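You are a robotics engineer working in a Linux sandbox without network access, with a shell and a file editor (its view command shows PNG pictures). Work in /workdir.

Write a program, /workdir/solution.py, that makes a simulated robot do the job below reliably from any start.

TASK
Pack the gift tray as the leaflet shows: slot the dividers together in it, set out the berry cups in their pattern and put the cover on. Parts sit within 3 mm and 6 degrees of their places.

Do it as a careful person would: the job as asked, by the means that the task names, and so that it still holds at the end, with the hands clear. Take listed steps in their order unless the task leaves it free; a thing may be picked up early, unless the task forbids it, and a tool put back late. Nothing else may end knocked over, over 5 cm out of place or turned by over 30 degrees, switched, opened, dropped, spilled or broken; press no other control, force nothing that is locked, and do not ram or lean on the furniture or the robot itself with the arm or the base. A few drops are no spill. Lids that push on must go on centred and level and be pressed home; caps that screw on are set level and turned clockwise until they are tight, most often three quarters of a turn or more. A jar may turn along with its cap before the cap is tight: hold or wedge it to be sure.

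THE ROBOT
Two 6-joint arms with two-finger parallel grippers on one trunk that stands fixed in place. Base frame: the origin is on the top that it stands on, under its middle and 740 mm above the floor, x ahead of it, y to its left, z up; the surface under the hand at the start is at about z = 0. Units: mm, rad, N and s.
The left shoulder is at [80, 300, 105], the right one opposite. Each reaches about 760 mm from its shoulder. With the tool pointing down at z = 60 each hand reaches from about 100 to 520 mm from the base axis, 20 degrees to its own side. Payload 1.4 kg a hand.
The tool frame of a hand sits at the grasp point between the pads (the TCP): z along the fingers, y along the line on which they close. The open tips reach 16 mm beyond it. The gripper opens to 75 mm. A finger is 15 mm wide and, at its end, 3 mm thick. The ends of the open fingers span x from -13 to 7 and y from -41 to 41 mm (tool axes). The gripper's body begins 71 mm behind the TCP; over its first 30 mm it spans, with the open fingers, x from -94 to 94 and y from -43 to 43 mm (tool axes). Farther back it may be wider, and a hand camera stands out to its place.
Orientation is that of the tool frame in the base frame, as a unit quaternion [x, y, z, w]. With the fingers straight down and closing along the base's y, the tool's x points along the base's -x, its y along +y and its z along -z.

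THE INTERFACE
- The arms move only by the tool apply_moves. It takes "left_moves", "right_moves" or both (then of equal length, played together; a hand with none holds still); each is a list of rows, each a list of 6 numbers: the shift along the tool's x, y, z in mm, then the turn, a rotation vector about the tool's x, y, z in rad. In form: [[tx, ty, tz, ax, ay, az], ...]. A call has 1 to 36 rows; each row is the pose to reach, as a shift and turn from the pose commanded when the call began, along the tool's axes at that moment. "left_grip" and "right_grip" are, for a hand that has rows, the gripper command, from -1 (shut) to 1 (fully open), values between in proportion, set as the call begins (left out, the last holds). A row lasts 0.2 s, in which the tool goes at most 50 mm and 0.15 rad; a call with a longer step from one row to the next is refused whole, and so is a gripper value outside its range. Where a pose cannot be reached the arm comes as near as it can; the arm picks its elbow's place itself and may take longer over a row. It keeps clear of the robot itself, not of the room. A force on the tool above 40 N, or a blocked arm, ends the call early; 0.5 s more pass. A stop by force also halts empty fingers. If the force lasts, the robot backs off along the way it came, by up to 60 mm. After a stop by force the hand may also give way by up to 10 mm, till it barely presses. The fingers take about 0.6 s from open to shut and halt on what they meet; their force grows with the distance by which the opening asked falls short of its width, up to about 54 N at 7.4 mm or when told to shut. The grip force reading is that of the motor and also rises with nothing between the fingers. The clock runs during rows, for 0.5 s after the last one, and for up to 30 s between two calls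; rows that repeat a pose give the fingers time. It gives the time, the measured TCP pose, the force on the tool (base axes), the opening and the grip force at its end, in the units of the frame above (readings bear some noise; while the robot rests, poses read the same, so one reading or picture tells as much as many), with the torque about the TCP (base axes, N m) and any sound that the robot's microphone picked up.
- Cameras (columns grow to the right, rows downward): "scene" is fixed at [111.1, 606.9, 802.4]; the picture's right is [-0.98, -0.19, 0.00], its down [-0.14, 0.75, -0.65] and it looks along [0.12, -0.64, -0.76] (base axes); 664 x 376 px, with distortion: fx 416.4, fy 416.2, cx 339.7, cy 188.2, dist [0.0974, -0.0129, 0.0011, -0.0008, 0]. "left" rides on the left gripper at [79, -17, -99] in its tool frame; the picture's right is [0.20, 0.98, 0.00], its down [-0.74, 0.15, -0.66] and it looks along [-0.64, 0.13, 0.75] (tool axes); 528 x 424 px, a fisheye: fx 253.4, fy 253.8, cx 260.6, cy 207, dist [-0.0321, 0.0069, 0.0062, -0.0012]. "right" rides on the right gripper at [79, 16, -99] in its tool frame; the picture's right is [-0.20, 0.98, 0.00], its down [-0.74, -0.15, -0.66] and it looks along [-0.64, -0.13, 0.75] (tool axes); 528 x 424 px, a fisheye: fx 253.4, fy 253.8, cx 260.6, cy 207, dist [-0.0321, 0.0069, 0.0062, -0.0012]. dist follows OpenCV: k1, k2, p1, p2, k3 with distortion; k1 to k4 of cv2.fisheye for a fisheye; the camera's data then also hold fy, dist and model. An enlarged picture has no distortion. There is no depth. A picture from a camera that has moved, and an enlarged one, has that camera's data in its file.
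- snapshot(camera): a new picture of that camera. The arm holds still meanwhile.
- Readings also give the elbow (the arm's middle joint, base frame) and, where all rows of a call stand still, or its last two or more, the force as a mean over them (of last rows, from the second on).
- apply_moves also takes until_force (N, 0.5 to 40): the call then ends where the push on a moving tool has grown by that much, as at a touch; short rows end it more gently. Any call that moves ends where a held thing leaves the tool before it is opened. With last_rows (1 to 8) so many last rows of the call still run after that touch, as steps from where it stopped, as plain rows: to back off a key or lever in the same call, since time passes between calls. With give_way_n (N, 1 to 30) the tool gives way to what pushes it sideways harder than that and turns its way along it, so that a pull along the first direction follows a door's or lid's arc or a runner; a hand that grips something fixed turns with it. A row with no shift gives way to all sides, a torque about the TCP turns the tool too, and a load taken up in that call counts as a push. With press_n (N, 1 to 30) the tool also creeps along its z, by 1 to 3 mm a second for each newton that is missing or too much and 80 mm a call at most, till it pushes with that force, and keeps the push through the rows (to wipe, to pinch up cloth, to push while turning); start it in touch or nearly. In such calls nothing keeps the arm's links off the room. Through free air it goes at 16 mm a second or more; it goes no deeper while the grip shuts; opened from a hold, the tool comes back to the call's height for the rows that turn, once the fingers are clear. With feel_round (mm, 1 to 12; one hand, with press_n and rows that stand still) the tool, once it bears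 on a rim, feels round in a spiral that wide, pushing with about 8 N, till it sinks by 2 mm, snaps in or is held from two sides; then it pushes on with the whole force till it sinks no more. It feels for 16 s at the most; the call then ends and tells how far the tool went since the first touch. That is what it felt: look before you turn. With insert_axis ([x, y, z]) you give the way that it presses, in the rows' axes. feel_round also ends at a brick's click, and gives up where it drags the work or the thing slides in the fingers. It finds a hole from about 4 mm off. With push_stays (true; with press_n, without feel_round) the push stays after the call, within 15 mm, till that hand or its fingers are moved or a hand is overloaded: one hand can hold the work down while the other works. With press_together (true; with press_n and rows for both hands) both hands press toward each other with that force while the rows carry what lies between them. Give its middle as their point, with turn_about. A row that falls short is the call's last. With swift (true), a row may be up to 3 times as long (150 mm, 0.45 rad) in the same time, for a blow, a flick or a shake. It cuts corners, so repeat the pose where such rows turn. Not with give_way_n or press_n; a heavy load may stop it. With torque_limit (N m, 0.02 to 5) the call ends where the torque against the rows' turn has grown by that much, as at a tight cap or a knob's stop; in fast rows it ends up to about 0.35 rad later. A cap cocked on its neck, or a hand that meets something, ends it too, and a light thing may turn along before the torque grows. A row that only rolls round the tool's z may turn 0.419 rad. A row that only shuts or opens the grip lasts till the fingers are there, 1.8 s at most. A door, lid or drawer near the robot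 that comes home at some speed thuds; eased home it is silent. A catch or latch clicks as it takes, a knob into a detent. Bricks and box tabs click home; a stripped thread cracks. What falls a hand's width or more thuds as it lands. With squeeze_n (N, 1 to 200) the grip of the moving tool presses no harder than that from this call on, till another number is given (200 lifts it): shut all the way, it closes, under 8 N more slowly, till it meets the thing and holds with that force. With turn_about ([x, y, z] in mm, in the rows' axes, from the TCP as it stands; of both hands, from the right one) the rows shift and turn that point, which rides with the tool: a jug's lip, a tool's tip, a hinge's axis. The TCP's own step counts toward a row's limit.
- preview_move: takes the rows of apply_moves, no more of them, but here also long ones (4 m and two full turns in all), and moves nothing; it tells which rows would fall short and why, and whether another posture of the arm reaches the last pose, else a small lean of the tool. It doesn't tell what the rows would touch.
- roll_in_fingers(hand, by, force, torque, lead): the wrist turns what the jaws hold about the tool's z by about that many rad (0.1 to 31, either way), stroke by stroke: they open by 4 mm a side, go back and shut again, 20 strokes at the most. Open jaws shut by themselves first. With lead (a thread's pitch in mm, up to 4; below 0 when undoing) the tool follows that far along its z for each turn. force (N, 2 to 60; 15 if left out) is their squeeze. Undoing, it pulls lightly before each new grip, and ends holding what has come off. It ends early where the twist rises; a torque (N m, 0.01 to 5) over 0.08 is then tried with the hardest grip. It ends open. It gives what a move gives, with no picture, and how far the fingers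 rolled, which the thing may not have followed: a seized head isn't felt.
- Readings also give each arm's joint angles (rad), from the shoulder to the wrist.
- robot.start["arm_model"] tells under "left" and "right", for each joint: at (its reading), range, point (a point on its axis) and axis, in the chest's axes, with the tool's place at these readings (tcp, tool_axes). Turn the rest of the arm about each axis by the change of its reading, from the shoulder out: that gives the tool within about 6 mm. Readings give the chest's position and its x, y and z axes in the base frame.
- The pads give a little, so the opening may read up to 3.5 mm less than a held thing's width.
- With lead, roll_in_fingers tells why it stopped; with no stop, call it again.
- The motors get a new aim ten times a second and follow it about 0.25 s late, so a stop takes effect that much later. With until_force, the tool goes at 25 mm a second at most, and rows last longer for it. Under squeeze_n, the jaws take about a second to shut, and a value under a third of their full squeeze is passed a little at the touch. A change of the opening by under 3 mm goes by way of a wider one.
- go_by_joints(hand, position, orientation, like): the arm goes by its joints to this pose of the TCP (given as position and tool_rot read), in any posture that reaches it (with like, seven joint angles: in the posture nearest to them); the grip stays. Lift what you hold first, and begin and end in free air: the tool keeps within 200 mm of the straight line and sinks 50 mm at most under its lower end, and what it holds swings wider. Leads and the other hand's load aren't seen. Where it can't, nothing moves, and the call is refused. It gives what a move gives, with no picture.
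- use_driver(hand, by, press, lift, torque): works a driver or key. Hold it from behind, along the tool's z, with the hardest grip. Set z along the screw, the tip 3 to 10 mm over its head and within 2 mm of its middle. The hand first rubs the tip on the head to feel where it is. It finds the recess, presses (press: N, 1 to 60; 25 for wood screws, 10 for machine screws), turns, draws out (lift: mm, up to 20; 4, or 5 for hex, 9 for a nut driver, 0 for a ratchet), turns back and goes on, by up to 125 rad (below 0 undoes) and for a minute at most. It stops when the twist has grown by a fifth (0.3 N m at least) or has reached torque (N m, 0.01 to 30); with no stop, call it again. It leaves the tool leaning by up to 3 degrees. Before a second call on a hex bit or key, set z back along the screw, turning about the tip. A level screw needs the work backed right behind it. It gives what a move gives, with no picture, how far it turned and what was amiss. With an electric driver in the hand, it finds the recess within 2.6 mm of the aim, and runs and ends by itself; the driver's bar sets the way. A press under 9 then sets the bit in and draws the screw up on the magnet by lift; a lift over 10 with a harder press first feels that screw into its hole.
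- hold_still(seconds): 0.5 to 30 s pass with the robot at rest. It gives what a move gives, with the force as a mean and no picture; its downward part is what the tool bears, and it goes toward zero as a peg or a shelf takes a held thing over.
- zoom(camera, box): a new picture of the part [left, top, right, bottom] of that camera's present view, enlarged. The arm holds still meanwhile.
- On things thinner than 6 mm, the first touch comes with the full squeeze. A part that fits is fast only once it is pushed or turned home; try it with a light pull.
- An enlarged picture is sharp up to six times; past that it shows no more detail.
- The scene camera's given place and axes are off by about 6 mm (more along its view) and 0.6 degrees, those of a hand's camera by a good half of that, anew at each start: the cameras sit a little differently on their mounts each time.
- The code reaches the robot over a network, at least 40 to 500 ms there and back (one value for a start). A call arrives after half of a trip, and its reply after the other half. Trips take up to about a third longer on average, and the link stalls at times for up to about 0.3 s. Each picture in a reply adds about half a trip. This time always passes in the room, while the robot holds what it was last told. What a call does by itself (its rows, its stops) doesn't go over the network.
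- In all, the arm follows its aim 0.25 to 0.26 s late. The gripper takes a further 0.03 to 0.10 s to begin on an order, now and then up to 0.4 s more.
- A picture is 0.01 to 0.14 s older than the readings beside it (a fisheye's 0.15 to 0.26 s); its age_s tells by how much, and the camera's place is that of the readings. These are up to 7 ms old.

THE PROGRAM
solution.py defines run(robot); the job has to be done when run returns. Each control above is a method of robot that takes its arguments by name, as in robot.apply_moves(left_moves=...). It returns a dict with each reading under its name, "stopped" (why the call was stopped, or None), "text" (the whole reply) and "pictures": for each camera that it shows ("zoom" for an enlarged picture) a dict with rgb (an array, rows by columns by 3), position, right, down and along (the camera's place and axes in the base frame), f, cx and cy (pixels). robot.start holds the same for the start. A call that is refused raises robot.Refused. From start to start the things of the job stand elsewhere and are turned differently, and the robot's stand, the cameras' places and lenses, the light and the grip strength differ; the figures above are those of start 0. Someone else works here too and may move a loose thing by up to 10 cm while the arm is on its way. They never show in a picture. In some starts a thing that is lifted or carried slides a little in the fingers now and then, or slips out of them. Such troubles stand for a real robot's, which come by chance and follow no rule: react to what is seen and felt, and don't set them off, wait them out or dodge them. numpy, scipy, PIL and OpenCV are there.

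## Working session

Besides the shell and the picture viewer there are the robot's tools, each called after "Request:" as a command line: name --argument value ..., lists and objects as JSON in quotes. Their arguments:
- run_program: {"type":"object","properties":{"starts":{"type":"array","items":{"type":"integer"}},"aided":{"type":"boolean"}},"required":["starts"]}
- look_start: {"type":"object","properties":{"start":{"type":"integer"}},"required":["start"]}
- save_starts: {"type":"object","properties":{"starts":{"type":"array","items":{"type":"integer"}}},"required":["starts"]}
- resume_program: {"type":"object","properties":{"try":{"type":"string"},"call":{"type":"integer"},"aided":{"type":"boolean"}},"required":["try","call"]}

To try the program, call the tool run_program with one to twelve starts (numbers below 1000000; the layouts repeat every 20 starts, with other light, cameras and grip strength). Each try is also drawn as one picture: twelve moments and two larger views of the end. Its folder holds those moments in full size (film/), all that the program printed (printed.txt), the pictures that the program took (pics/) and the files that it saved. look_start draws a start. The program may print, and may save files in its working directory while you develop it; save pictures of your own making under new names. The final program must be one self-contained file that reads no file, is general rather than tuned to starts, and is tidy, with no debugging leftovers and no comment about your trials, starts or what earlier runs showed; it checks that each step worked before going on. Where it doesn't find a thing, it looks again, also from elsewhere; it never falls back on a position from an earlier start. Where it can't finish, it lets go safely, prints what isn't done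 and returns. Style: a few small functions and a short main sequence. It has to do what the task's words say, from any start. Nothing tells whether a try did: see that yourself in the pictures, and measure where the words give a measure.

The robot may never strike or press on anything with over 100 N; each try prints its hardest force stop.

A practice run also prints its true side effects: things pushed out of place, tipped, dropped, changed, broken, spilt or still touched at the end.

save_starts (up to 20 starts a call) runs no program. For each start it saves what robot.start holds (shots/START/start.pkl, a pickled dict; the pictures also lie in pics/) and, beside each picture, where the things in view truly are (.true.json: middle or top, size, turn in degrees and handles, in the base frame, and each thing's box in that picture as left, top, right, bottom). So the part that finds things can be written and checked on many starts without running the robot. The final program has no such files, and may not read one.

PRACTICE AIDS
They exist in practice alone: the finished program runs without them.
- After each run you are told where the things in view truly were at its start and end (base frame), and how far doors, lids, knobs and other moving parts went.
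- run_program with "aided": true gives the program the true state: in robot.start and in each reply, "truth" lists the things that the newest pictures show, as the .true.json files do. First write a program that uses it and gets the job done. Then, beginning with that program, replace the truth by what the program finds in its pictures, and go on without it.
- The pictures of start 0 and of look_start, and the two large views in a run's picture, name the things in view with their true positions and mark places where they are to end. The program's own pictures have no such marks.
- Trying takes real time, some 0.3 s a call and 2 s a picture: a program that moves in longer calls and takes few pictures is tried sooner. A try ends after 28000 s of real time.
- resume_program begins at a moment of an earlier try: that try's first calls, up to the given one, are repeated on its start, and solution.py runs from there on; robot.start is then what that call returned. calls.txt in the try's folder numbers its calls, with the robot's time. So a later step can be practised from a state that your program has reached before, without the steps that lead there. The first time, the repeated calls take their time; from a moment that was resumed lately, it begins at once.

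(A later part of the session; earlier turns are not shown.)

```bash
cd /workdir; cat src/a_geometry.py src/c_arm.py
```

```text
"""Packs the berry gift tray: gold dividers, white dividers, berry cups, cover.

Everything is reckoned in the board's frame: origin on the table under the tray's usual place,
x away from the robot, y to its left, z up; mm and rad. The joint readings are some degrees
off, so each picture of a hand camera is matched to the tray and its board, which corrects
a model of the arm. Parts are measured in the same pictures, before, in and after the grip.
"""
import contextlib
import copy
import itertools

import cv2
import numpy as np
from numpy.linalg import inv, norm
from scipy.linalg import block_diag
from scipy.spatial.transform import Rotation

# The kit.
BOARD_Z, FLOOR_Z, RIM_Z = 12.0, 17.0, 45.0
BOARD = ((-115, -370, 0), (215, 370, BOARD_Z))
MAT = ((-112, -367.5, 0), (212.5, 367.5, BOARD_Z))
TRAY = [((-97, -97, BOARD_Z), (97, 97, FLOOR_Z)),
        ((-87, -87, FLOOR_Z), (-85, 87, RIM_Z)), ((85, -87, FLOOR_Z), (87, 87, RIM_Z)),
        ((-87, -87, FLOOR_Z), (87, -85, RIM_Z)), ((-87, 85, FLOOR_Z), (87, 87, RIM_Z))]
HOLDERS = [(-75, 255), (-30, 255), (140, 0), (185, 0)]
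HOLDER_BLOCKS = [((x - 9.3, y + end - 8, BOARD_Z), (x + 9.3, y + end + 8, BOARD_Z + 12)) for x, y in HOLDERS for end in (-62, 62)]
PITCH = 57.0


class Failed(Exception):
    """A step that did not work."""


# ---------------------------------------------------------------- geometry

def pose(shift=(0, 0, 0), turn=(0, 0, 0)):
    """4 x 4 transforms from shifts and rotation vectors."""
    shift, turn = np.broadcast_arrays(np.array(shift, float), np.array(turn, float))
    out = np.zeros(shift.shape[:-1] + (4, 4))
    out[..., :3, :3] = Rotation.from_rotvec(turn.reshape(-1, 3).copy()).as_matrix().reshape(out.shape[:-2] + (3, 3))
    out[..., :3, 3], out[..., 3, 3] = shift, 1
    return out


def pose6(x):
    return pose(x[..., :3], x[..., 3:])


def vector6(transform):
    """The inverse of pose6."""
    turn = Rotation.from_matrix(transform[..., :3, :3].reshape(-1, 3, 3)).as_rotvec()
    return np.concatenate([transform[..., :3, 3], turn.reshape(transform.shape[:-2] + (3,))], -1)


def about(axis, degrees):
    return pose(turn=np.radians(degrees) * np.eye(3)["xyz".index(axis)])


def turns(axis, degrees):
    return np.array([about(axis, angle) for angle in degrees])


def pairs(first, second):
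    """Every transform of one list followed by every one of another."""
    return (np.array(first)[:, None] @ np.array(second)).reshape(-1, 4, 4)


def moved(transform, points):
    return np.asarray(points, float) @ transform[..., :3, :3].swapaxes(-1, -2) + transform[..., None, :3, 3]


def unit(v):
    return v / (norm(v, axis=-1, keepdims=True) + 1e-12)


def raised(transform, height):
    return pose((0, 0, height)) @ transform


def backed(tool, distance):
    """A tool pose drawn back, as nearly upward as the plane of its pads allows."""
    across = tool[..., :3, 1]
    return pose(distance * unit((0, 0, 1) - across * across[..., 2:])) @ tool


def gap(goal, now):
    """Shift and turn from one pose to another, in the board's axes."""
    turn = vector6(goal @ inv(now))[..., 3:]
    return np.concatenate([goal[..., :3, 3] - now[..., :3, 3], turn], -1)


def lean(transform):
    """Degrees between the pose's z and the vertical."""
    return np.degrees(np.arccos(np.clip(transform[2, 2], -1, 1)))


def spread(shift, degrees):
    """Covariance of a pose from its standard deviations."""
    return np.diag(np.r_[np.broadcast_to(shift, 3), np.radians(np.broadcast_to(degrees, 3))] ** 2 + 1e-12)


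def block(low, high, rounding=0.0, frame=np.eye(4)):
    """A rounded box: its pose, its half size and the radius that is added all round."""
    return frame @ pose(np.add(low, high) / 2), np.subtract(high, low) / 2, rounding


def corners(frame, half, rounding):
    return moved(frame, (half + rounding) * list(itertools.product((-1, 1), repeat=3)))


DOWN = about("y", 180)


# ---------------------------------------------------------------- arms

SIDES, JOINTS = ("left", "right"), [0, 1, 3, 4, 5, 6]
FOLDED = (-0.3, 1.9, 1.35, np.pi / 2, 0)
FRICTION = np.array([5, 12, 10, 8, 7, 8]) / 1000
STAND, OFFSET, SAG, PLAY, LOCAL, TOOL = (slice(k, k + 6) for k in range(0, 36, 6))
DOUBT = np.concatenate([(25, 25, 3, 0.01, 0.01, 0.06), [0.05] * 6, [0.02] * 6, [0.002] * 6, [0.002] * 6, [1.5] * 3, [0.005] * 3])


class Arm:
    """One arm: its corrected kinematics, its camera and its moves."""

    def __init__(self, robot, side, stand):
        self.robot, self.side, self.stand = robot, side, stand
        model = {key: np.array(value, float) for key, value in robot.start["arm_model"][side].items()}
        chest = robot.start["chest position"]
        self.zero, self.limits = model["at"][JOINTS], model["range"][JOINTS].T + [[0.04], [-0.04]]
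        self.axes, self.pivots = unit(model["axis"][JOINTS]), model["point"][JOINTS] + chest
        self.twists = np.zeros((6, 4, 4))
        self.twists[:, :3, :3], self.twists[:, :3, 3] = np.cross(np.eye(3), self.axes[:, None]), np.cross(self.pivots, self.axes)
        self.end = pose(model["tcp"] + chest, Rotation.from_matrix(model["tool_axes"].T).as_rotvec())
        self.errors, self.cov = np.zeros(36), np.diag(DOUBT ** 2)
        self.joints, self.slack, self.droop = self.zero, np.zeros(6), np.zeros(6)
        self.aim = self.partner = self.load = self.hold = None
        self.note(robot.start)
        self.cast = np.array([0, 0, 100.0])
        picture = Picture(robot.start["pictures"][side], self.cast)
        self.lens = inv(self.reading) @ picture.camera
        self.find_fingertips(picture, spread(3.5, 0.35), (18, 10, 6, 3, 2))

    def find_fingertips(self, picture, cov, reaches):
        """Corrects the camera's place on the gripper."""
        x, _, shares = fit([(picture, Fingertips(self.width), lambda x: inv(self.lens @ pose6(x)))], np.zeros(6), cov, reaches)
        if shares[0] > 0.6:
            self.lens = self.lens @ pose6(x)

    def chain(self, joints):
        """The tool, the joints' axes and their pivots in the base frame, as the readings have it."""
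        turns = (joints - self.zero)[..., None, None]
        steps = np.eye(4) + np.sin(turns) * self.twists + (1 - np.cos(turns)) * (self.twists @ self.twists)
        links = np.stack(list(itertools.accumulate(np.moveaxis(steps, -3, 0), np.matmul)), -3)
        axes, pivots = (np.einsum("...kij,kj->...ki", links[..., :3, :3], v) for v in (self.axes, self.pivots))
        return links[..., 5, :, :] @ self.end, axes, pivots + links[..., :3, 3]

    def truly(self, joints, errors=None):
        """The same in the board's frame, as they truly lie."""
        errors = self.errors if errors is None else errors
        tool, axes, pivots = self.chain(joints)
        lever = (tool[..., :3, 3] - 110 * tool[..., :3, 2])[..., None, :] - pivots
        weight = np.cross(axes, lever)[..., 2] / 300
        tool, axes, pivots = self.chain(joints + errors[..., OFFSET] + errors[..., LOCAL]
                                        + errors[..., SAG] * weight + errors[..., PLAY] * self.slack)
        stand = pose6(errors[..., STAND]) @ self.stand
        return stand @ tool @ pose6(errors[..., TOOL]), axes @ stand[..., :3, :3].swapaxes(-1, -2), moved(stand, pivots)

    @property
    def tool(self):
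        return self.truly(self.joints)[0]

    def shoulder(self):
        return self.truly(self.joints)[2][0]

    def solve(self, goals, seed=None):
        """Postures that bring the tool to these poses, and how far each falls short. The turn gives way first."""
        if seed is None:
            x, y, _ = (moved(inv(self.stand), goals[:, :3, 3]) - self.pivots[0]).T
            seed = np.c_[np.arctan2(y, x) * self.axes[0, 2], np.tile((0.4, 1.2, 1.2, np.pi / 2, 0), (len(goals), 1))]
        joints, weights = seed + np.zeros((len(goals), 6)), np.repeat([1, 60], 3)
        for _ in range(14):
            tool, axes, pivots = self.truly(joints)
            miss = gap(goals, tool) * weights
            if abs(miss).max() < 0.02:
                break
            slopes = np.concatenate([np.cross(axes, tool[:, None, :3, 3] - pivots), axes], -1) * weights
            for _ in range(2):
                step = np.linalg.solve(slopes @ slopes.swapaxes(1, 2) + 20 * np.eye(6), slopes @ miss[..., None])[..., 0]
                slopes[(joints <= self.limits[0]) & (step < 0) | (joints >= self.limits[1]) & (step > 0)] = 0
            joints = np.clip(joints + step / np.maximum(1, abs(step).max(1, keepdims=True) / 0.5), *self.limits)
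        return joints, norm(miss, axis=1)

    def note(self, reply):
        """Takes in the readings of a reply."""
        joints = np.array(reply[self.side + "_joint angles"])[JOINTS]
        change, self.joints = joints - self.joints, joints
        self.slack = np.clip(self.slack + change / 0.003, -1, 1)
        keep = np.ones(36)
        keep[LOCAL] = np.exp(-abs(change) / 0.5 - 0.01)
        self.errors = self.errors * keep
        self.cov = self.cov * np.outer(keep, keep) + np.diag(DOUBT ** 2 * (1 - keep ** 2))
        self.width = reply[self.side + "_width"]
        self.reading = pose(reply[self.side + "_position"], Rotation.from_quat(reply[self.side + "_tool_rot"]).as_rotvec())

    def look(self, tray, milky):
        """Takes a picture and corrects the arm's model by the board and the tray in it. Returns it and the tray's place."""
        picture, place = Picture(self.robot.snapshot(camera=self.side)["pictures"][self.side], self.cast, milky), tray.place
        hide_gripper(picture, self.lens, self.width)

        def board_seen(x):
            return inv(self.truly(self.joints, x[..., :36])[0] @ self.lens)
        views = [(picture, LANDMARKS, board_seen), (picture, tray.shapes[0], lambda x: board_seen(x) @ tray.place @ pose6(x[..., 36:]))]
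        mean, doubt = np.r_[self.errors, np.zeros(6)], block_diag(self.cov, tray.DRIFT)
        for reaches in ((6, 3, 2), (20, 12, 6, 3, 2), (60, 40, 20, 12, 6, 3, 2))[int(self.cov[0, 0] == DOUBT[0] ** 2) * 2:]:
            x, cov, shares = fit(views, mean, doubt, reaches)
            picture.shares = np.multiply(shares, 1.8 if milky else 1)
            if sum(picture.shares) > 0.35 * np.count_nonzero(picture.shares) > 0 and (x - mean) @ np.linalg.solve(doubt, x - mean) < 70:
                self.errors, self.cov, place = x[:36], cov[:36, :36], place @ pose6(x[36:])
                break
        else:
            picture.shares = [0, 0]
        picture.camera = self.tool @ self.lens
        return picture, place

    def play(self, rows, **options):
        """Sends rows in calls of at most 36. Tells whether they all ran."""
        if self.aim is None:
            self.aim, here = self.joints, self.chain(self.joints)[0]
            with contextlib.suppress(self.robot.Refused):
                self.robot.go_by_joints(hand=self.side, position=here[:3, 3].tolist(),
                                        orientation=Rotation.from_matrix(here[:3, :3]).as_quat().tolist())
        aims = self.paced([self.aim, *rows], 48, 0.145)
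        for first in range(0, len(aims), 36):
            batch = np.array(aims[first:first + 36])
            moves = vector6(inv(self.chain(self.aim)[0]) @ self.chain(batch)[0])
            reply = self.robot.apply_moves(**{self.side + "_moves": moves.tolist()}, **options)
            self.note(reply)
            self.aim = batch[-1]
            if reply["stopped"] or "out of reach" in reply["text"]:
                self.aim = self.partner.aim = None
                return False
        return True

    def paced(self, postures, step, turn):
        """The way through these postures in rows of at most this step and turn."""
        rows = []
        for a, b in zip(postures, postures[1:]):
            tools = self.chain(np.linspace(a, b, 9))[0]
            strides = 8 * norm(gap(tools[1:], tools[:-1]).reshape(8, 2, 3), axis=2) / (step, turn)
            rows += list(np.linspace(a, b, int(strides.max()) + 2)[1:])
        return rows

    def follow(self, postures):
        """Moves through postures. The aim leads each joint by its friction, and lets that lead go at the end."""
        reached, lead, rows = self.joints, 0, []
        for row in self.paced([self.joints, *postures], 35, 0.12):
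            moving = abs(row - reached) > 0.0012
            lead = np.where(moving, np.sign(row - reached) * FRICTION, lead)
            reached = np.where(moving, row, reached)
            rows.append(reached + lead)
        return self.play(np.array([*rows, rows[-1], reached]) + self.droop)

    def glide(self, goal, step=10, sway=None):
        """Moves the tool along a straight line, or in a zigzag that sways by this shift to either side of it."""
        start = self.tool
        shift, turn = gap(goal, start).reshape(2, 3)
        shares = np.linspace(0, 1, int(max(norm(shift) / step, norm(turn) / 0.06)) + 2)[1:, None]
        line = pose(start[:3, 3] + shares * shift, shares * turn) @ pose(turn=vector6(start)[3:])
        if np.any(sway):
            line[:-1, :3, 3] += np.outer((-1) ** np.arange(len(line) - 1), sway)
            line = np.repeat(line, 2, 0)
        return self.follow(self.solve(line, self.joints)[0])

    def off_by(self, goal, lever):
        """How far the tool is from a pose; turns count by this lever."""
        return norm(gap(goal, self.tool) * (1, 1, 0.5, lever / 2, lever / 2, lever))

    def settle(self, goal, within, lever=40):
        """Glides to a pose and trims till the tool is there, learning how far the joints droop. Tells whether it got near."""
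        for trim in range(5):
            miss = self.off_by(goal, lever)
            if miss < within or miss > 6 and trim > 1 or not self.glide(goal):
                break
            self.droop = np.clip(0.6 * self.droop + 0.4 * (self.aim - self.joints), -0.015, 0.015)
        return self.off_by(goal, lever) < within + 2.5

    def grip(self, width, squeeze=200):
        rest = self.joints if self.aim is None else self.aim
        self.play([rest], **{self.side + "_grip": float(np.clip(width / 37.5 - 1, -1, 1)), "squeeze_n": squeeze})
```

```bash
cd /workdir; cat src/b_picture.py
```

```text
# ---------------------------------------------------------------- pictures

TEAL, PURPLE, WOOD, WHITE, PINK, DARK, LEAF, RED, RIBBON, BLACK, OTHER = (1 << k for k in range(11))
GOLD, ANY = WOOD | DARK, (1 << 11) - 1
NO_MATCHES = np.zeros((0, 3)), np.zeros((0, 2)), np.zeros(0), 8


def colour_labels(red, blue, light, milky):
    """One colour bit a pixel, from log(R/G), log(B/G) and the brightness. Through the milky cover, colours are faint."""
    neutral = (abs(red - 0.02) < 0.14) & (abs(blue + 0.04) < 0.15)
    around = cv2.morphologyEx(cv2.blur(light, (15, 15)), cv2.MORPH_CLOSE, np.ones((121, 121)))
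    rules = [(BLACK, (light < 14) | (neutral & (light < 56))),
             (TEAL, (red < (-0.03 if milky else -0.13)) & (blue > -0.22)),
             (PURPLE, (blue > 0.22) & (red > 0.05) & (blue > red - 0.1) | milky & (blue > 0.01) & (red < 0.15)),
             (RIBBON, (red > 0.48) & (blue > 0.08)),
             (RED, red > 0.7),
             (LEAF, (red < 0.03) & (blue < -0.33)),
             (WHITE, neutral),
             (PINK, (red > 0.15) & (blue > -0.1)),
             (DARK, (red > 0.12) & (light < around * np.clip(0.58 + 2.5 * (red + blue), 0.25, 0.8))),
             (WOOD, blue < -0.18)]
    return np.select([rule for _, rule in rules], [label for label, _ in rules], OTHER).astype(np.uint16)


class Picture:
    """A picture with its lens and colour labels. cast sums up the colour of the mat in that camera."""

    def __init__(self, data, cast, milky=False):
        self.focal = np.array([data["f"], data.get("fy", data["f"])])
        self.centre = np.array([data["cx"], data["cy"]])
        self.fisheye = data.get("model") == "fisheye"
        self.bend = np.r_[1, data.get("dist", [0, 0])[:4 if self.fisheye else 2]][::-1]
        self.camera = pose(data["position"], Rotation.from_matrix(np.c_[data["right"], data["down"], data["along"]]).as_rotvec())
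        self.rgb = cv2.GaussianBlur(data["rgb"].astype(np.float32), (0, 0), 0.6)
        logs, light = np.log(self.rgb + 4), self.rgb.mean(2)
        red, blue = logs[..., 0] - logs[..., 1], logs[..., 2] - logs[..., 1]
        mat = (red < -0.11) & (abs(blue) < 0.2) & (light > 45)
        if mat.sum() > 500 and not milky:
            cast += mat.sum() * np.array([np.median(red[mat]) + 0.24, np.median(blue[mat]), 1])
        self.labels = colour_labels(red - cast[0] / cast[2], blue - cast[1] / cast[2], light, milky)
        self.hidden = cv2.dilate((cv2.blur(light, (5, 5)) < 5).astype(np.uint8), np.ones((7, 7)))

    def pixels(self, points):
        """Where points, given in the camera's frame, appear."""
        across = np.hypot(points[..., 0], points[..., 1]) + 1e-9
        angle = np.arctan2(across, points[..., 2])
        radius = np.minimum(angle, 1.7) if self.fisheye else np.tan(np.minimum(angle, 1.0))
        return points[..., :2] * (radius * np.polyval(self.bend, radius ** 2) / across)[..., None] * self.focal + self.centre

    def rays(self, pixels):
        flat = (pixels - self.centre) / self.focal
        radius = bent = norm(flat, axis=-1, keepdims=True)
        for _ in range(6):
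            radius = bent / np.polyval(self.bend, radius ** 2)
        angle = radius if self.fisheye else np.arctan(radius)
        return np.concatenate([unit(flat) * np.sin(angle), np.cos(angle)], -1)

    def labels_at(self, pixels):
        """The labels at these pixels; 0 outside the picture and behind the gripper."""
        last = np.array(self.labels.shape[::-1]) - 1
        u, v = np.moveaxis(np.clip(np.rint(pixels), 0, last).astype(int), -1, 0)
        return self.labels[v, u] * (((pixels >= 1) & (pixels < last)).all(-1) & (self.hidden[v, u] == 0))

    def labels_on(self, points):
        return self.labels_at(self.pixels(moved(inv(self.camera), points)))

    def hide(self, points, margin):
        """Marks the pixels that a convex body with these corners, given in the camera's frame, covers."""
        hull = cv2.convexHull(np.rint(self.pixels(points)).astype(np.int32))
        cv2.fillConvexPoly(self.hidden, hull, 1)
        cv2.polylines(self.hidden, [hull], True, 1, margin)

    def without(self, blocks):
        """The same picture with these blocks hidden."""
        picture = copy.copy(self)
        picture.hidden = self.hidden.copy()
        for known in blocks:
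            picture.hide(moved(inv(self.camera), corners(*known)), 7)
        return picture

    def edges(self, pixels, normals, inner, outer, reach, by_light):
        """How far along each normal the colour turns from inner to outer, or NaN."""
        steps = np.arange(-reach - 5, reach + 5.1, 0.5)
        lines = (pixels[:, None] + steps[:, None] * normals[:, None]).astype(np.float32)
        side = (normals[:, None, ::-1] * (1, -1)).astype(np.float32)
        rgb = sum(cv2.remap(self.rgb, lines + s * side, None, cv2.INTER_LINEAR, borderMode=cv2.BORDER_REPLICATE) for s in (-1, 1)) / 2
        labels, at = self.labels_at(lines), np.arange(10, len(steps) - 10)
        slope = rgb[:, at + 1] - rgb[:, at - 1]
        light = slope @ (0.3, 0.59, 0.11)
        hue = np.hypot(slope[..., 0] - slope[..., 1], slope[..., 2] - slope[..., 1])
        alike = (inner == outer)[:, None]
        strength = np.where(alike, -light, np.hypot(hue, by_light * light))
        before, after = (np.bitwise_or.reduce([labels[:, at + s * k] for k in range(2, 9)]) for s in (-1, 1))
        fits = (before & inner[:, None] > 0) & (after & outer[:, None] > 0) & (labels[:, at - 3] > 0) & (labels[:, at + 3] > 0)
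        fits &= alike | (labels[:, at + 7] & inner[:, None] == 0) & (labels[:, at - 4] & outer[:, None] & ~inner[:, None] & (TEAL | PURPLE) == 0)
        peak = (strength >= np.roll(strength, 1, 1)) & (strength >= np.roll(strength, -1, 1)) & (strength > 3)
        score = (fits & peak) * strength * np.exp(-0.5 * (steps[at] / reach) ** 2)
        best, row = score[:, 1:-1].argmax(1) + 1, np.arange(len(pixels))
        a, b, c = (strength[row, best + k] for k in (-1, 0, 1))
        offset = steps[at[best]] + 0.5 * np.clip((a - c) / (2 * (a - 2 * b + c) - 1e-9), -0.5, 0.5)
        return np.where(score[row, best] > 0, offset, np.nan)


class Outlined:
    """A shape that is matched by the edges along its outline."""

    def matches(self, picture, seen, reach):
        """Its points, directions in the picture and where along these the points were found; and how many were sought."""
        points, normals, inner, outer = self.outline(picture, seen)
        if reach > 3:
            points, normals, inner, outer = (a[inner & outer != PURPLE] for a in (points, normals, inner, outer))
        if len(points) < 8:
            return NO_MATCHES
        pixels = picture.pixels(moved(seen, points))
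        places = (pixels * normals).sum(1) + picture.edges(pixels, normals, inner, outer, reach, self.by_light)
        found = ~np.isnan(places)
        return points[found], normals[found], places[found], len(points)


class Boxes(Outlined):
    """A thing made of coloured boxes (low corner, high corner, colour), seen against a background colour."""

    def __init__(self, boxes, background, by_light=0.0, spacing=3.0):
        self.low, self.high, self.colour = (np.array(column) for column in zip(*boxes))
        self.background, self.by_light = background, by_light
        points, along = [], []
        for low, high, axis in ((*box[:2], axis) for box in boxes for axis in range(3)):
            choices = [(low[k], high[k]) for k in range(3)]
            length = high[axis] - low[axis]
            if length > 8:
                choices[axis] = np.linspace(low[axis] + 3, high[axis] - 3, int(length / spacing))
                points += itertools.product(*choices)
                along += [np.eye(3)[axis]] * (len(points) - len(along))
        self.points, self.along = np.array(points, float), np.array(along)

    def first_hit(self, eye, rays):
        """Distance, colour and whether it is a top face, for each ray."""
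        with np.errstate(divide="ignore", invalid="ignore"):
            ends = np.array([(corner - eye) / rays[:, None] for corner in (self.low, self.high)])
        enter, leave = ends.min(0), ends.max(0).min(2)
        distance = np.where((enter.max(2) <= leave) & (leave > 0), enter.max(2), np.inf)
        row, box = np.arange(len(rays)), distance.argmin(1)
        distance, top = distance[row, box], enter[row, box].argmax(1) == 2
        missed = np.isinf(distance) | (self.colour[box] == TEAL) & ~top
        return distance, np.where(missed, self.background, self.colour[box]), top

    def outline(self, picture, seen):
        """Edge points in view, their normals in the picture and the colours on both sides."""
        eye = inv(seen)[:3, 3]
        keep = picture.labels_at(picture.pixels(moved(seen, self.points))) > 0
        keep[keep] = self.first_hit(eye, unit(self.points[keep] - eye))[0] > norm(self.points[keep] - eye, axis=1) - 0.3
        points = self.points[keep]
        pixels = picture.pixels(moved(seen, points))
        normals = unit(picture.pixels(moved(seen, points + 0.3 * self.along[keep])) - pixels)[:, ::-1] * (1, -1)
        (_, inner, top), (_, outer, outer_top) = (self.first_hit(eye, picture.rays(pixels + s * normals) @ seen[:3, :3]) for s in (-1.2, 1.2))
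        flip = np.where(inner == outer, outer_top, inner == self.background)
        keep = (inner != outer) | (inner == PURPLE) & (top != outer_top)
        normals[flip] *= -1
        return points[keep], normals[keep], np.where(flip, outer, inner)[keep], np.where(flip, inner, outer)[keep]


def fit(views, mean, cov, reaches):
    """Finds the parameters, with this prior, at which shapes match pictures. A view is a picture, a shape and a
    function from parameters to its pose in the camera. Returns them, their covariance and each view's matched share."""
    x, nudges, prior = np.array(mean, float), np.sqrt(np.diag(cov)) * 1e-3, inv(cov)
    for reach in reaches:
        matches = [shape.matches(picture, seen_at(x), reach) for picture, shape, seen_at in views]
        for scale in np.maximum(reach / np.array([2.5, 4, 6]), 0.55):
            trials = x + np.vstack([0 * x, np.diag(nudges)])
            by_view = [(picture.pixels(moved(seen_at(trials), points)) * normals).sum(-1) - places
                       for (picture, _, seen_at), (points, normals, places, _) in zip(views, matches)]
            misses = np.hstack(by_view)
            slopes, weights = ((misses[1:] - misses[0]) / nudges[:, None]).T, 0.25 / (scale ** 2 + misses[0] ** 2)
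            information = prior + slopes.T @ (slopes * weights[:, None])
            x = x - np.linalg.solve(information, slopes.T @ (weights * misses[0]) + prior @ (x - mean))
    return x, inv(information), [(abs(misses[0]) < 1.2).sum() / match[3] for misses, match in zip(by_view, matches)]


def fit_pose(pictures, shapes, guess, frame, cov, reaches):
    """A thing's pose in the board's frame, from a guess whose covariance is given in another frame; and the matched shares."""
    def seen_in(picture):
        before, after = inv(picture.camera) @ frame, inv(frame) @ guess
        return lambda x: before @ pose6(x) @ after
    x, _, shares = fit([(picture, shape, seen_in(picture)) for picture in pictures for shape in shapes], np.zeros(6), cov, reaches)
    return frame @ pose6(x) @ inv(frame) @ guess, shares


LANDMARKS = Boxes([(*MAT, TEAL)] + [(*box, GOLD) for box in HOLDER_BLOCKS], WOOD)


class Fingertips(Outlined):
    """The outline of both fingertips at an opening, in the tool's frame."""
    by_light = 1.0
    LINES = [((6.8, 1.8, 14), (6.6, 5.6, -6), 16), ((4, 0, 16.2), (-4, 0, 16.1), 5),
             ((-7.3, 0, 14), (-19.9, 0, 0), 10), ((5.2, 1, 16.9), (5.2, 2, 16.9), 4)]

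    def __init__(self, width):
        points = np.vstack([np.linspace(a, b, n) for a, b, n in self.LINES])
        ahead = points + np.vstack([np.tile(np.subtract(b, a) * 0.01, (n, 1)) for a, b, n in self.LINES])
        self.points, self.ahead, self.inside = (np.vstack([(p + (0, width / 2, 0)) * (1, s, 1) for s in (-1, 1)])
                                                for p in (points, ahead, np.tile((2.0, 1, 2), (len(points), 1))))

    def outline(self, picture, seen):
        pixels, ahead, inside = (picture.pixels(moved(seen, p)) for p in (self.points, self.ahead, self.inside))
        normals = unit(ahead - pixels)[:, ::-1] * (1, -1)
        normals *= np.sign(((inside - pixels) * normals).sum(1))[:, None]
        return self.points, normals, np.full(len(pixels), ANY), np.full(len(pixels), ANY)


def hide_gripper(picture, lens, width):
    """Marks the pixels that the fingers and the gripper's body cover."""
    tip = [(6.8, 2, 16), (5, 0, 16.5), (-5.5, 0, 16), (-5.5, 2, 16), (6.8, 7, -14), (-30, 0, -14), (6.8, 0, -14)]
    root = tip[4:] + [(10, 0, -66), (10, 27, -66), (-45, 0, -40), (-45, 12, -40)]
    parts = [(np.array(part) + (0, width / 2, 0)) * (1, s, 1) for part in (tip, root) for s in (-1, 1)]
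    parts.append([(12, y, -66) for y in range(-70, 71, 10)] + [(0, -70, -150), (0, 70, -150)])
    for part in parts:
        picture.hide(moved(inv(lens), part), 3)


def plane(xs, ys, z):
    return np.stack(np.meshgrid(xs, ys, [z], indexing="ij"), -1)[:, :, 0].astype(float)


def best_match(grid, maps, pattern, size, yaws):
    """Slides and turns a pattern (weights for each map, by x and y) over maps of a grid. Returns its best score and pose."""
    steps = np.arange(-size, size + 1) * (grid[0, 1, 1] - grid[0, 0, 1])
    best = (0, None)
    for yaw in yaws:
        x, y, _ = np.moveaxis(plane(steps, steps, 0) @ about("z", yaw)[:3, :3], -1, 0)
        score = sum(cv2.filter2D(seen.astype(np.float32), -1, weights, borderType=cv2.BORDER_CONSTANT) for seen, weights in zip(maps, pattern(x, y)))
        if score.max() > best[0]:
            best = (score.max(), pose(grid.reshape(-1, 3)[score.argmax()] * (1, 1, 0)) @ about("z", yaw))
    return best


def find_tray(pictures):
    """The tray's pose in the base frame, roughly: where a purple square lies on the teal mat."""
    def pattern(x, y):
        tray = np.maximum(abs(x), abs(y)) < 94
        mat = (x > MAT[0][0]) & (x < MAT[1][0]) & (abs(y) < MAT[1][1]) & ~tray
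        return 3.0 * tray - mat, mat - 2.0 * tray, -1.0 * (mat | tray)
    grid = plane(range(-150, 750, 6), range(-900, 900, 6), 22)
    labels = np.array([p.labels_on(grid) for p in pictures])
    score, place = best_match(grid, [(labels == colour).any(0) for colour in (PURPLE, TEAL, WOOD)], pattern, 75, range(-30, 31, 3))
    return place if score > 1200 else None
```

```bash
cd /workdir; cat src/d_parts.py; cat src/e_bench.py
```

```text
# ---------------------------------------------------------------- finding the parts

COMPASS = np.stack([np.cos(np.arange(48) * np.pi / 24), np.sin(np.arange(48) * np.pi / 24)], -1)
BERRY_Z, STEM_Z, COVER_TOP = 35.0, 48.5, 65.0


def ground(x, y):
    """The height of what a thing stands on there."""
    on_board = (x > BOARD[0][0]) & (x < BOARD[1][0]) & (abs(y) < BOARD[1][1])
    return np.where(np.maximum(abs(x), abs(y)) < 87, FLOOR_Z, on_board * BOARD_Z)


class Stem:
    """The red spot among a berry's leaves."""

    def point(self, seen):
        """The middle of what shows of it: from the side, that lies lower."""
        return 0, 0, STEM_Z - 4.8 - 6.3 * seen[:3, 2] @ unit(moved(seen, [(0, 0, STEM_Z)])[0])

    def find(self, picture, seen):
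        """Its pixel, near where it is expected, or None."""
        point = moved(seen, [self.point(seen)])[0]
        around = plane(np.arange(-24, 24.1, 0.5), np.arange(-24, 24.1, 0.5), 0)[..., :2]
        pixels = (picture.pixels(point) + around * picture.focal[0] / norm(point)).astype(np.float32)
        logs, labels = np.log(cv2.remap(picture.rgb, pixels, None, cv2.INTER_CUBIC).clip(0) + 4), picture.labels_at(pixels)
        red, leaves = logs[..., 0] - logs[..., 1], (labels == LEAF).astype(np.float32)
        spot = cv2.GaussianBlur(red, (0, 0), 2.4) - cv2.GaussianBlur(red, (0, 0), 8)
        score = spot * (labels > 0) * (norm(around, axis=-1) < 14) * np.minimum(cv2.GaussianBlur(leaves, (0, 0), 12) / 0.08, 1)
        peak = np.unravel_index(score.argmax(), score.shape)
        weights = np.maximum(spot - spot[peak] / 2, 0) * (norm(around - around[peak], axis=-1) < 5)
        return np.tensordot(weights, pixels, 2) / weights.sum() if score[peak] > 0.15 else None

    def matches(self, picture, seen, reach):
        pixel = self.find(picture, seen)
        return NO_MATCHES if pixel is None else (np.tile(self.point(seen), (60, 1)), np.tile(np.eye(2), (30, 1)), np.tile(pixel, 30), 60)


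class CupShape(Outlined):
    """A paper cup and its berry: two convex bodies, given by the heights and radii of rings."""
    by_light = 0.5
    RINGS = [[(0, 15.8), (4, 16.7), (9, 17.8), (13, 18.7), (18, 19.8), (22, 20.7)],
             [(22, 16.1), (28, 17.5), (35, 18.1), (41, 17.5), (44.5, 15), (47, 9.5)]]
    POINTS = np.array([[(*r * way, h) for h, r in body for way in COMPASS] for body in RINGS])

    def __init__(self, colour):
        self.colour = colour

    def extents(self, picture, seen):
        """For each body, point and direction in the picture: how far out the point lies."""
        return picture.pixels(moved(seen, self.POINTS)) @ COMPASS.T

    def outline(self, picture, seen):
        extents = self.extents(picture, seen)
        body, way = np.nonzero(extents.max(1) > extents.max(1)[::-1] - 1)
        points = self.POINTS[body, extents.argmax(1)[body, way]]
        keep = picture.labels_at(picture.pixels(moved(seen, points))) > 0
        return points[keep], COMPASS[way[keep]], np.full(keep.sum(), self.colour), np.full(keep.sum(), TEAL | WOOD)

    def match(self, picture, place):
        """How well the colours bear out a cup in this pose, and the picture's weight."""
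        seen = inv(picture.camera) @ place
        middle, calyx = moved(seen, [(0, 0, 22), (0, 0, STEM_Z)])
        scale = picture.focal[0] / norm(middle)
        pixels = picture.pixels(middle) + plane(range(-38, 39, 2), range(-38, 39, 2), 0).reshape(-1, 3)[:, :2] * scale
        labels = picture.labels_at(pixels)
        inside = ((pixels @ COMPASS.T)[:, None] <= self.extents(picture, seen).max(1)).all(2).any(1)
        leafy = norm(pixels - picture.pixels(calyx), axis=1) < 13 * scale
        ours, leaves = (labels & self.colour > 0) | (labels & (LEAF | RED) > 0) & leafy, labels == LEAF
        overlap = (ours & inside).sum() / (((ours | inside) & (labels > 0) & ~(leafy & ~ours)).sum() + 1)
        facing = np.clip(-seen[:3, 2] @ unit(calyx), 0, 0.5)
        return (overlap + ((leaves & leafy).sum() - (leaves & inside & ~leafy).sum() - 25 * facing * (labels[leafy] > 0).mean()).clip(-15, 15) / 100,
                (labels[inside] > 0).mean() ** 4 * scale ** 2)


def on_side(tilt):
    return pose((0, 0, 20)) @ about("y", tilt) @ pose((0, 0, -22))


def cup_poses(x, y):
    """How a cup with its middle over this spot may rest: upright, or on its side in any direction."""
    level = pose((x, y, ground(x, y)))
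    return [level] + [level @ about("z", yaw) @ on_side(tilt) for tilt in (100, 78) for yaw in range(0, 360, 30)]


def measure_cup(pictures, cup, guesses):
    """The best of these poses after fitting each to the nearest clear picture: its match by colour and by stem, and the pose."""
    shape = cup.shapes[0]
    views = sorted(pictures, key=lambda picture: -shape.match(picture, guesses[0])[1])[:3]
    results = []
    for guess in guesses:
        cov = spread((8, 8, 0.1), 0.03 if lean(guess) < 5 else (0.5, 0.5, 15))
        place, shares = fit_pose(views[:1], cup.shapes, guess, pose(moved(guess, [(0, 0, 22)])[0]), cov, (12, 6, 3, 2))
        scores, weights = np.array([shape.match(picture, place) for picture in views]).T
        results.append((scores @ weights / (weights.sum() + 0.1), shares[1], place))
    return max(results, key=lambda result: result[0] + 0.1 * result[1])


def cup_spots(pictures, colour):
    """Spots of a cup's size and colour, best first."""
    grid = plane(range(-240, 340, 4), range(-560, 600, 4), 22)
    grid[..., 2] += ground(grid[..., 0], grid[..., 1])
    votes, weight = np.zeros(grid.shape[:2]), 0.15
    for picture in pictures:
        seen = moved(inv(picture.camera), grid)
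        pixels, scale = picture.pixels(seen), picture.focal[0] / norm(seen, axis=-1)
        sums = cv2.integral((picture.labels & colour > 0) * np.uint8(1) | (picture.labels == LEAF))
        shares = []
        for half in (13, 42):
            (u0, v0), (u1, v1) = (np.moveaxis(np.clip(pixels + s * (half * scale[..., None] + 1), 0, picture.labels.shape[::-1]), -1, 0).astype(int) for s in (-1, 1))
            shares.append((sums[v1, u1] - sums[v0, u1] - sums[v1, u0] + sums[v0, u0]) / np.maximum((u1 - u0) * (v1 - v0), 1))
        trust = (picture.labels_at(pixels) > 0) * scale ** 3
        votes, weight = votes + trust * (shares[0] - shares[1]), weight + trust
    votes = cv2.blur(votes / weight, (3, 3))
    peaks = (votes == cv2.dilate(votes, np.ones((15, 15)))) & (votes > 0.2)
    return grid[peaks][np.argsort(-votes[peaks])]


RIBBONS = Boxes([((-92, -8, COVER_TOP - 0.3), (92, 8, COVER_TOP), RIBBON), ((-8, -92, COVER_TOP - 0.3), (8, 92, COVER_TOP), RIBBON)],
                ANY & ~RIBBON & ~PINK)


def flat_spot(pictures, colour, height, pattern):
    """A thing's pose on the board, roughly: where its colour, at this height, forms a square pattern."""
    grid = plane(range(-250, 420, 3), range(-600, 600, 3), height)
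    labels = np.array([p.labels_on(grid) for p in pictures])
    trust = (labels > 0) * np.array([(200 / norm(grid - p.camera[:3, 3], axis=-1)) ** 3 for p in pictures])
    score, place = best_match(grid, [((labels == colour) * trust).sum(0) / (trust.sum(0) + 0.02)],
                              lambda x, y: [pattern(*np.sort([abs(x), abs(y)], 0))], 48, range(-44, 45, 4))
    return place if score > 150 else None


def strip_line(pictures, colour, near):
    """The pose of a divider's middle line, roughly: along the points over the mat that show its colour from several sides."""
    grid, votes = np.array([plane(*(np.arange(-180, 181, 3) + near[:2, None]), z) for z in range(13, 80, 3)]), 0
    for picture in pictures:
        eye, pixels = picture.camera[:3, 3], picture.pixels(moved(inv(picture.camera), grid))
        behind = eye + (grid - eye) * (eye[2] - BOARD_Z) / (eye[2] - grid[..., 2:])
        labels = np.bitwise_or.reduce([picture.labels_at(pixels + step) for step in 2 * COMPASS[::12]])
        labels *= ((behind > np.add(MAT[0], 6)) & (behind < np.subtract(MAT[1], 6)))[..., :2].all(-1)
        votes = votes + np.where(labels & colour, 1, -1.0 * (labels > 0))
    filled = (votes >= 2) & (grid[..., 2] > ground(grid[..., 0], grid[..., 1]))
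    score, place = best_match(grid[0], [(votes * filled).max(0)], lambda x, y: [1.0 * (abs(x) < 84) * (abs(y) < 5)], 30, range(0, 180, 3))
    if score > 60:
        points = moved(inv(place), grid[filled])
        points = points[(abs(points[:, :2]) < (84, 20)).all(1)]
        (yaw, rise), middle = np.polyfit(points[:, 0], points[:, 1:], 1)
        return place @ pose((0, *middle), (0, -np.arctan(rise), yaw))


def slot_contrast(pictures, place, heights):
    """How clearly slots show between these heights of a divider."""
    points = np.array([plane(np.arange(-7, 7.1, 0.5) + x, [0], z)[:, 0] for x in (-PITCH / 2, PITCH / 2) for z in np.linspace(*heights, 5)])
    total = 0
    for picture in pictures:
        pixels = picture.pixels(moved(inv(picture.camera) @ place, points)).astype(np.float32)
        across = cv2.remap(picture.rgb, pixels, None, cv2.INTER_LINEAR).reshape(2, 5, -1, 3).mean(1)
        dips = norm(across[:, 7:-7] - (across[:, :-14] + across[:, 14:]) / 2, axis=-1)
        total += dips.max(1) @ (picture.labels_at(pixels) > 0).reshape(2, -1).all(1)
    return total


class Grip:
    """A way to hold a part: tool poses in its frame and what speaks against each. The openings are those to approach with,
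    the least and the most when held, and to let go with; slip is how it may come to sit differently in the fingers.
    The ground may stop the tips short by give, and the part may be rocked lengthwise by sway as it goes in or out."""

    def __init__(self, poses, costs, openings, squeeze, slip, give=0, sway=0):
        self.poses, self.costs, self.squeeze, self.slip, self.give, self.sway = poses, costs(poses), squeeze, slip, give, sway
        self.wide, self.least, self.most, self.loose = openings


class Part:
    """A part and where it is believed to be; its frame is at the middle of its underside.

    BULK: blocks that fill it. TURNS: the turns that leave it the same. GRIP: how it is usually held.
    STAGES: heights above its place where it is lined up, and how closely. TOLERANCE: how far off it may end.
    DRIFT: how it may lie differently. SLIDES: how it may slide far in the fingers. SURE: a match that leaves no doubt.
    HEADINGS: the ways it may stand. LYING: how it may lie on its side.
    """
    SURE, SLIDES, HEADINGS = 0.4, [pose((0, 0, 10)), *turns("y", (-15, 15, -35, 35))], turns("z", [0])

    def __init__(self, name, shapes, place):
        self.name, self.shapes, self.place = name, shapes, place
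        self.in_hand, self.lost, self.packed, self.failed_grips = None, place is None, False, []

    def blocks(self):
        return [] if self.place is None else [(self.place @ frame, half, rounding) for frame, half, rounding in self.BULK]

    def balls(self, place):
        """Balls (x, y, z, radius) that fill it in this pose."""
        return np.array([(*point, rounding) for frame, half, rounding in self.BULK for point in moved(
            place @ frame, list(itertools.product(*(np.linspace(-h, h, int(h / 15) + 1 + (h > 0)) for h in half))))])

    def fitted(self, picture):
        """Its pose as a picture has it, and how well that matches."""
        place, shares = fit_pose([picture], self.shapes, self.place, self.place, self.DRIFT, (10, 6, 3, 2))
        return place, shares[0]

    def measure(self, picture, least=None):
        """Corrects its place by a picture. Tells whether the match is sure, or at least as good as asked."""
        place, match = self.fitted(picture)
        if match > self.SURE:
            self.place = place
        return match > (least or self.SURE)

    def measure_in_hand(self, picture, tool, slip):
        """Corrects how it sits in the fingers."""
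        pads = tool @ pose((0, 0, 8))
        for k, slide in enumerate([np.eye(4), *self.SLIDES]):
            guess = pads @ slide @ inv(pads) @ tool @ self.in_hand
            place, shares = fit_pose([picture], self.shapes, guess, pads, slip, (20, 10, 6, 3, 2))
            if max(shares) > (0.72 if k else 0.35):
                self.in_hand = inv(tool) @ place
            if max(shares) > (0.72 if k else 0.6):
                break
        self.place = tool @ self.in_hand

    def leeway(self):
        """Turns that closing fingers may give it."""
        return [np.eye(4)]

    def miss(self, goal):
        """How far it is from a pose; 1 is as far as is tolerated."""
        return norm(vector6(inv(goal @ self.TURNS) @ self.place) / self.TOLERANCE, axis=1).min()


class Tray(Part):
    BULK, DRIFT = [block(*box) for box in TRAY], spread((0.6, 0.6, 0.01), (0.003, 0.003, 0.25))

    def __init__(self):
        super().__init__("tray", [Boxes([(*box, PURPLE) for box in TRAY], TEAL | WOOD)], np.eye(4))

    def spot(self, pictures):
        return flat_spot(pictures, PURPLE, 25, lambda across, along: np.select([along < 75, along < 97, along < 120], [0, 1, -1.0]))

    def covers(self, poses):
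        """Which of these poses lie in or over the tray."""
        return abs((inv(self.place) @ poses)[..., :2, 3]).max(-1) < 80

    def holds(self, part):
        return part.place is not None and part.in_hand is None and self.covers(part.place)


class Strip(Part):
    BULK, TURNS, HEADINGS = [block((-83, 0, 1), (83, 0, 27), 1)], turns("z", (0, 180)), turns("z", (0, 45, 90, 135))
    LYING = pose((0, 14, 7)) @ about("x", 90) @ TURNS
    GRIP = Grip(pairs([pose((x, 0, z)) for x in (-50, -35, -20, -8, 4, 20, 35, 50) for z in (21, 24)],
                      DOWN @ turns("y", (-22, -11, 0, 15)) @ pose((0, 0, -10))),
                lambda poses: abs(poses[:, 0, 3] + 8) / 8 + poses[:, 2, 3] / 3,
                (14, 0.3, 3, 9), 25, spread((3, 0.3, 2), (0.3, 3, 0.4)), sway=2)
    BY_EDGES = Grip(pairs(pose([(x, -5, 14) for x in (-64, -46, -12, 12, 46, 64)]) @ about("x", 90),
                          pairs(turns("z", (0, 180)), turns("y", (-15, 0, 15))) @ pose((0, 0, -16))),
                    lambda poses: 30 * abs(poses[:, 0, 2]) + abs(abs(poses[:, 0, 3]) - 52) / 3,
                    (40, 22, 31, 40), 10, spread((3, 0.3, 2), (5, 3, 0.4)), give=7)
    HOVER, STAGES, LEVER, TOLERANCE = 35, [(32, 1.2)], 85, (10, 2.4, 4.5, 0.12, 0.035, 0.03)
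    DRIFT = spread((1.5, 1.5, 1.0), (0.6, 0.7, 1.5))

    def __init__(self, name, colour, holder):
        super().__init__(name, [Boxes([((-84, -1, 0), (84, 1, 28), colour | PINK)], TEAL | PURPLE, 0.3)], pose((*holder, BOARD_Z)) @ about("z", 90))
        self.colour = colour

    def leeway(self):
        """If it leans, the fingers may come more upright than it is."""
        angle = min(np.degrees(np.arcsin(abs(self.place[2, 1:3]).min())), 25)
        return pose((0, 0, 17)) @ turns("x", (0, -angle, angle) if angle > 8 else [0]) @ pose((0, 0, -17))

    def find(self, pictures):
        """Finds it near where it was, however it stands or lies. If it lies, its slots tell which edge is its top."""
        line, middle = strip_line(pictures, self.colour, self.place[:3, 3]), pose((0, 0, 14))
        guesses = [self.place @ middle, *([] if line is None else line @ turns("x", range(-60, 91, 30)))]
        self.place, shares = fit_pose(pictures, self.shapes, self.place, self.place, self.DRIFT, (10, 6, 3, 2))
        if sorted(shares)[-2] < 0.58:
            self.place, shares = max((fit_pose(pictures, self.shapes, guess @ inv(middle), guess, spread((12, 6, 6), (15, 4, 3)), (20, 12, 6, 3, 2))
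                                      for guess in guesses), key=lambda result: sum(result[1]))
        self.lost = sorted(shares)[-2] < self.SURE
        slots_up = slot_contrast(pictures, self.place, (17, 25)) > slot_contrast(pictures, self.place, (3, 11))
        if lean(self.place) > 135 or lean(self.place) > 45 and slots_up != (self.colour == GOLD):
            self.place = self.place @ middle @ about("x", 180) @ inv(middle)


class Cup(Part):
    BULK, TURNS = [block((0, 0, 20), (0, 0, 31), 20)], turns("z", range(0, 360, 15))
    LYING = on_side(100) @ turns("z", (0, 180))
    GRIP = Grip(pairs(pose((0, 0, BERRY_Z)) @ DOWN @ turns("y", range(-130, 131, 10)), pose([(0, 0, -7), (0, 0, -11)])),
                lambda poses: np.tile([0, 3.0], len(poses) // 2) + 15 * np.maximum(poses[:, 2, 2], 0),
                (58, 30, 43, 46), 10, spread((0.7, 0.3, 1.5), (2.5, 0.7, 0.3)))
    BY_ENDS = Grip(pose((0, 0, 23.5)) @ about("x", 90) @ turns("z", (0, 180)) @ pose((0, 0, -9)), lambda poses: 10, (68, 40, 54, 62), 10, GRIP.slip)
    HOVER, STAGES, LEVER, TOLERANCE = 52, [(52, 5), (5, 1.3)], 30, (2, 2, 4, 0.08, 0.08, 10)
    SURE, SLIDES = 0.6, []

    def __init__(self, name, colour):
        super().__init__(name, [CupShape(colour), Stem()], None)

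    def fitted(self, picture):
        """A slanting look tells little of how far away the cup stands."""
        by_colour, by_stem, place = measure_cup([picture], self, [self.place])
        sight = unit(moved(place, [(0, 0, BERRY_Z)])[0] - picture.camera[:3, 3]) * (1, 1, 0)
        place[:3, 3] -= sight * (sight @ (place - self.place)[:3, 3]) * norm(sight) ** 6
        return place, max(by_colour + 0.15 * (norm((place - self.place)[:3, 3]) < 5), by_stem)


class Cover(Part):
    BULK, TURNS = [block((-92, -92, 0), (92, 92, COVER_TOP)), block((0, 0, 70), (0, 0, 70), 20)], turns("z", range(0, 360, 90))
    GRIP = Grip(pairs(turns("z", range(0, 360, 30)), pose((0, 0, COVER_TOP + 10)) @ DOWN @ turns("y", (-30, -15, 0)) @ pose((0, 0, -10))),
                lambda poses: 0, (60, 22, 44, 56), 30, spread((3, 1, 3), (2, 4, 3)))
    HOVER, STAGES, LEVER, TOLERANCE = 57, [(57, 4), (34, 1.5), (6, 1.5)], 90, (2.2, 2.2, 4, 0.04, 0.04, 0.05)
    DRIFT = spread((6, 6, 1), (2, 2, 4))

    def __init__(self):
        super().__init__("cover", [RIBBONS], None)

    def fitted(self, picture):
        """It may also lie aslant on other things."""
        place, match = super().fitted(picture)
        if match < 0.7:
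            aslant, shares = fit_pose([picture], self.shapes, self.place, self.place, spread(20, 10), (40, 20, 10, 6, 3, 2))
            if shares[0] > match + 0.1:
                return aslant, shares[0]
        return place, match

    def spot(self, pictures):
        place = flat_spot(pictures, RIBBON, BOARD_Z + COVER_TOP, lambda across, along: (along < 92) * np.select([across < 9, across < 30], [1, -0.3]))
        return None if place is None else raised(place, BOARD_Z)


# ---------------------------------------------------------------- keeping clear

def hand_balls(width, camera):
    """Balls (x, y, z, radius) that fill the gripper, in the tool's frame."""
    finger = [(4, 14.5, 1.5), (-3, 14.5, 1.5), (4, 0, 2.3), (-7, 0, 2.3), (-17, 0, 2.3), (4, -14, 3.3), (-10, -14, 3.3),
              (-23, -14, 3.3), (2, -33, 7), (-16, -33, 7), (-34, -33, 7), (0, -52, 10), (-28, -52, 10), (-54, -54, 10), (-87, -68, 10)]
    return np.array([(x, s * (width / 2 + r), z, r) for x, z, r in finger for s in (-1, 1)]
                    + [(x, y, -86, 16) for x in (-5, -40, -75) for y in np.linspace(-1, 1, 4) * max(30, 11 + width / 2)]
                    + [(-44, 0, -130, 32), (-44, 0, -180, 32), (45, 0, -110, 15), (*camera + (4, 0, -7), 23)])


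def depth_to(blocks, points):
    """How far each point is from the nearest of these blocks."""
    least = np.full(points.shape[:-1], np.inf)
    for frame, half, rounding in blocks:
        beyond = abs((points - frame[:3, 3]) @ frame[:3, :3]) - half
        least = np.minimum(least, norm(np.maximum(beyond, 0), axis=-1) + np.minimum(beyond.max(-1), 0) - rounding)
    return least


LEAFLET = pose((228, 10, 0)) @ about("y", 27)
FURNITURE = [block((-2000, -2000, -100), (2000, 2000, 0)), block(*BOARD), *(block(*box) for box in HOLDER_BLOCKS), block((0, -225, 0), (4, 225, 300), 0, LEAFLET),
             block((-900, -900, 0), (900, -640, 900)), block((430, -900, 0), (900, 900, 900))]
LAYER = block((-400, -700, 0), (400, 700, 100))


class Bench:
    """The arms and the parts, and moves that keep clear of them."""

    def __init__(self, robot, stand, parts):
        self.arms = [Arm(robot, side, stand) for side in SIDES]
        self.arms[0].partner, self.arms[1].partner = self.arms[::-1]
        self.tray, self.parts = Tray(), parts

    def robot_blocks(self, arm):
        """The robot's mast and its arms' feet."""
        stand = pose6(arm.errors[STAND]) @ arm.stand
        return [block((-15, -15, 0), (15, 15, 45), 35, stand), block((0, 0, 0), (0, 0, 900), 30, stand @ pose((0, 0, 85)) @ about("y", -20)),
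                *(block((60, y, low), (60, y, 105), radius, stand) for y in (-300, 300) for low, radius in ((0, 40), (105, 60))),
                *(block((25, y - 100, 0), (95, y + 100, 5), 0, stand) for y in (-300, 300))]

    def others(self, without):
        return [b for part in self.parts if part is not without and not part.lost for b in part.blocks()]

    def obstacles(self, arm, without, give=0):
        """What an arm has to keep clear of, with the ground lowered by give."""
        blocks = [*FURNITURE, *self.robot_blocks(arm), *self.tray.blocks(), *self.others(without)]
        return [(raised(frame, -give * (frame[2, 3] + half[2] <= FLOOR_Z + 1)), half, rounding) for frame, half, rounding in blocks]

    def other_hand(self, arm):
        """Blocks for the other hand if it holds out a divider to this one."""
        other = arm.partner
        if other.load and other.hold is Strip.BY_EDGES:
            return [block(ball[:3], ball[:3], ball[3] + 10, other.tool) for ball in hand_balls(other.width, other.lens[:3, 3])]
        return []

    def clearance(self, arm, postures, blocks, width=None):
        """For each posture, the least distance between these blocks and the wrist, the hand and its load."""
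        tool, _, pivots = arm.truly(postures)
        balls = hand_balls(width or arm.width, arm.lens[:3, 3])
        if arm.load and not width:
            balls = np.vstack([balls, arm.load.balls(arm.load.in_hand)])
        points = np.concatenate([moved(tool, balls[:, :3]), pivots[:, 2:5]], 1)
        return (depth_to(blocks, points) - np.r_[balls[:, 3], 60, 55, 55]).min(1)

    def travel(self, arm, goal):
        """Goes to a posture, straight or up and over, whichever keeps clearer and above the loose things."""
        ends = np.array([arm.joints, goal])
        tools, ways = arm.truly(ends)[0], [ends]
        blocks = [*self.obstacles(arm, arm.load), *(self.other_hand(arm) or [block((-80, -45, -200), (90, 45, 0), 25, arm.partner.tool)])]
        for height in (100, 125, 150, 180, 220):
            lifted = tools.copy()
            lifted[:, 2, 3] = np.maximum(tools[:, 2, 3], height)
            ways.append(np.insert(ends, 1, arm.solve(lifted, ends)[0], 0))

        def cost(way):
            rows = np.array(arm.paced(way, 12, 0.1))
            return (np.maximum(22 - self.clearance(arm, rows, blocks), 0) ** 3
                    + 20 * np.clip(5 - self.clearance(arm, rows, [LAYER]), 0, 40) + 60).sum()
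        arm.droop = np.zeros(6)
        return arm.follow(np.repeat(min(ways, key=cost)[1:], 2, 0)[:-1])

    def use(self, arm):
        """Swings the other arm out of the way, unless it holds something out to this one."""
        other = arm.partner
        aside = np.array([(yaw, *FOLDED) for yaw in (-0.9, -0.6, -0.3, 0)])
        if abs(aside - other.joints).max(1).min() > 0.1 and not self.other_hand(arm):
            self.travel(other, aside[np.minimum(self.clearance(other, aside, FURNITURE), 70).argmax()])

    def view(self, arm, target, heading):
        """Takes a picture of a place, from the side at this heading if that is clear and near at hand."""
        goals = pose((*target[:2], 30)) @ pairs(turns("z", range(0, 360, 15)), DOWN @ turns("y", range(-45, 31, 15))) @ pose((-10, 0, -135))
        postures, short = arm.solve(goals)
        aside = (goals @ arm.lens)[:, :2, 3] - target[:2] - 110 * np.array([np.cos(heading), np.sin(heading)])
        cost = (short + np.maximum(25 - self.clearance(arm, postures, self.obstacles(arm, arm.load) + [LAYER]), 0) * 5
                + 8 * abs(postures - arm.joints).max(1) + 60 * goals[:, 2, 2] + 0.25 * norm(aside, axis=1))
        self.use(arm)
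        self.travel(arm, postures[cost.argmin()])
        return self.look(arm)

    def look(self, arm):
        """Takes a picture, and notes whether the tray is where it was."""
        picture, place = arm.look(self.tray, all(part.packed or isinstance(part, Cover) for part in self.parts))
        self.move_tray(place)
        if picture.shares[1] > 0.25 or self.tray.covers(arm.tool):
            self.tray.lost = picture.shares[1] <= 0.25
        return picture

    def move_tray(self, place):
        """Corrects the tray's place. What lies in it goes along."""
        for part in filter(self.tray.holds, self.parts):
            part.place = place @ inv(self.tray.place) @ part.place
        self.tray.place = place

    def in_view(self, picture, part):
        """Whether a good deal of the part would show in the picture."""
        points = part.balls(part.place)[:, :3]
        sight = np.linspace(points, picture.camera[:3, 3], 20)
        return ((picture.labels_on(points) > 0) & (depth_to(self.others(part), sight).min(0) > 0)).mean() > 0.5

    def nearest_arm(self, place):
        return min(self.arms, key=lambda arm: norm(arm.shoulder()[:2] - place[:2]))
```

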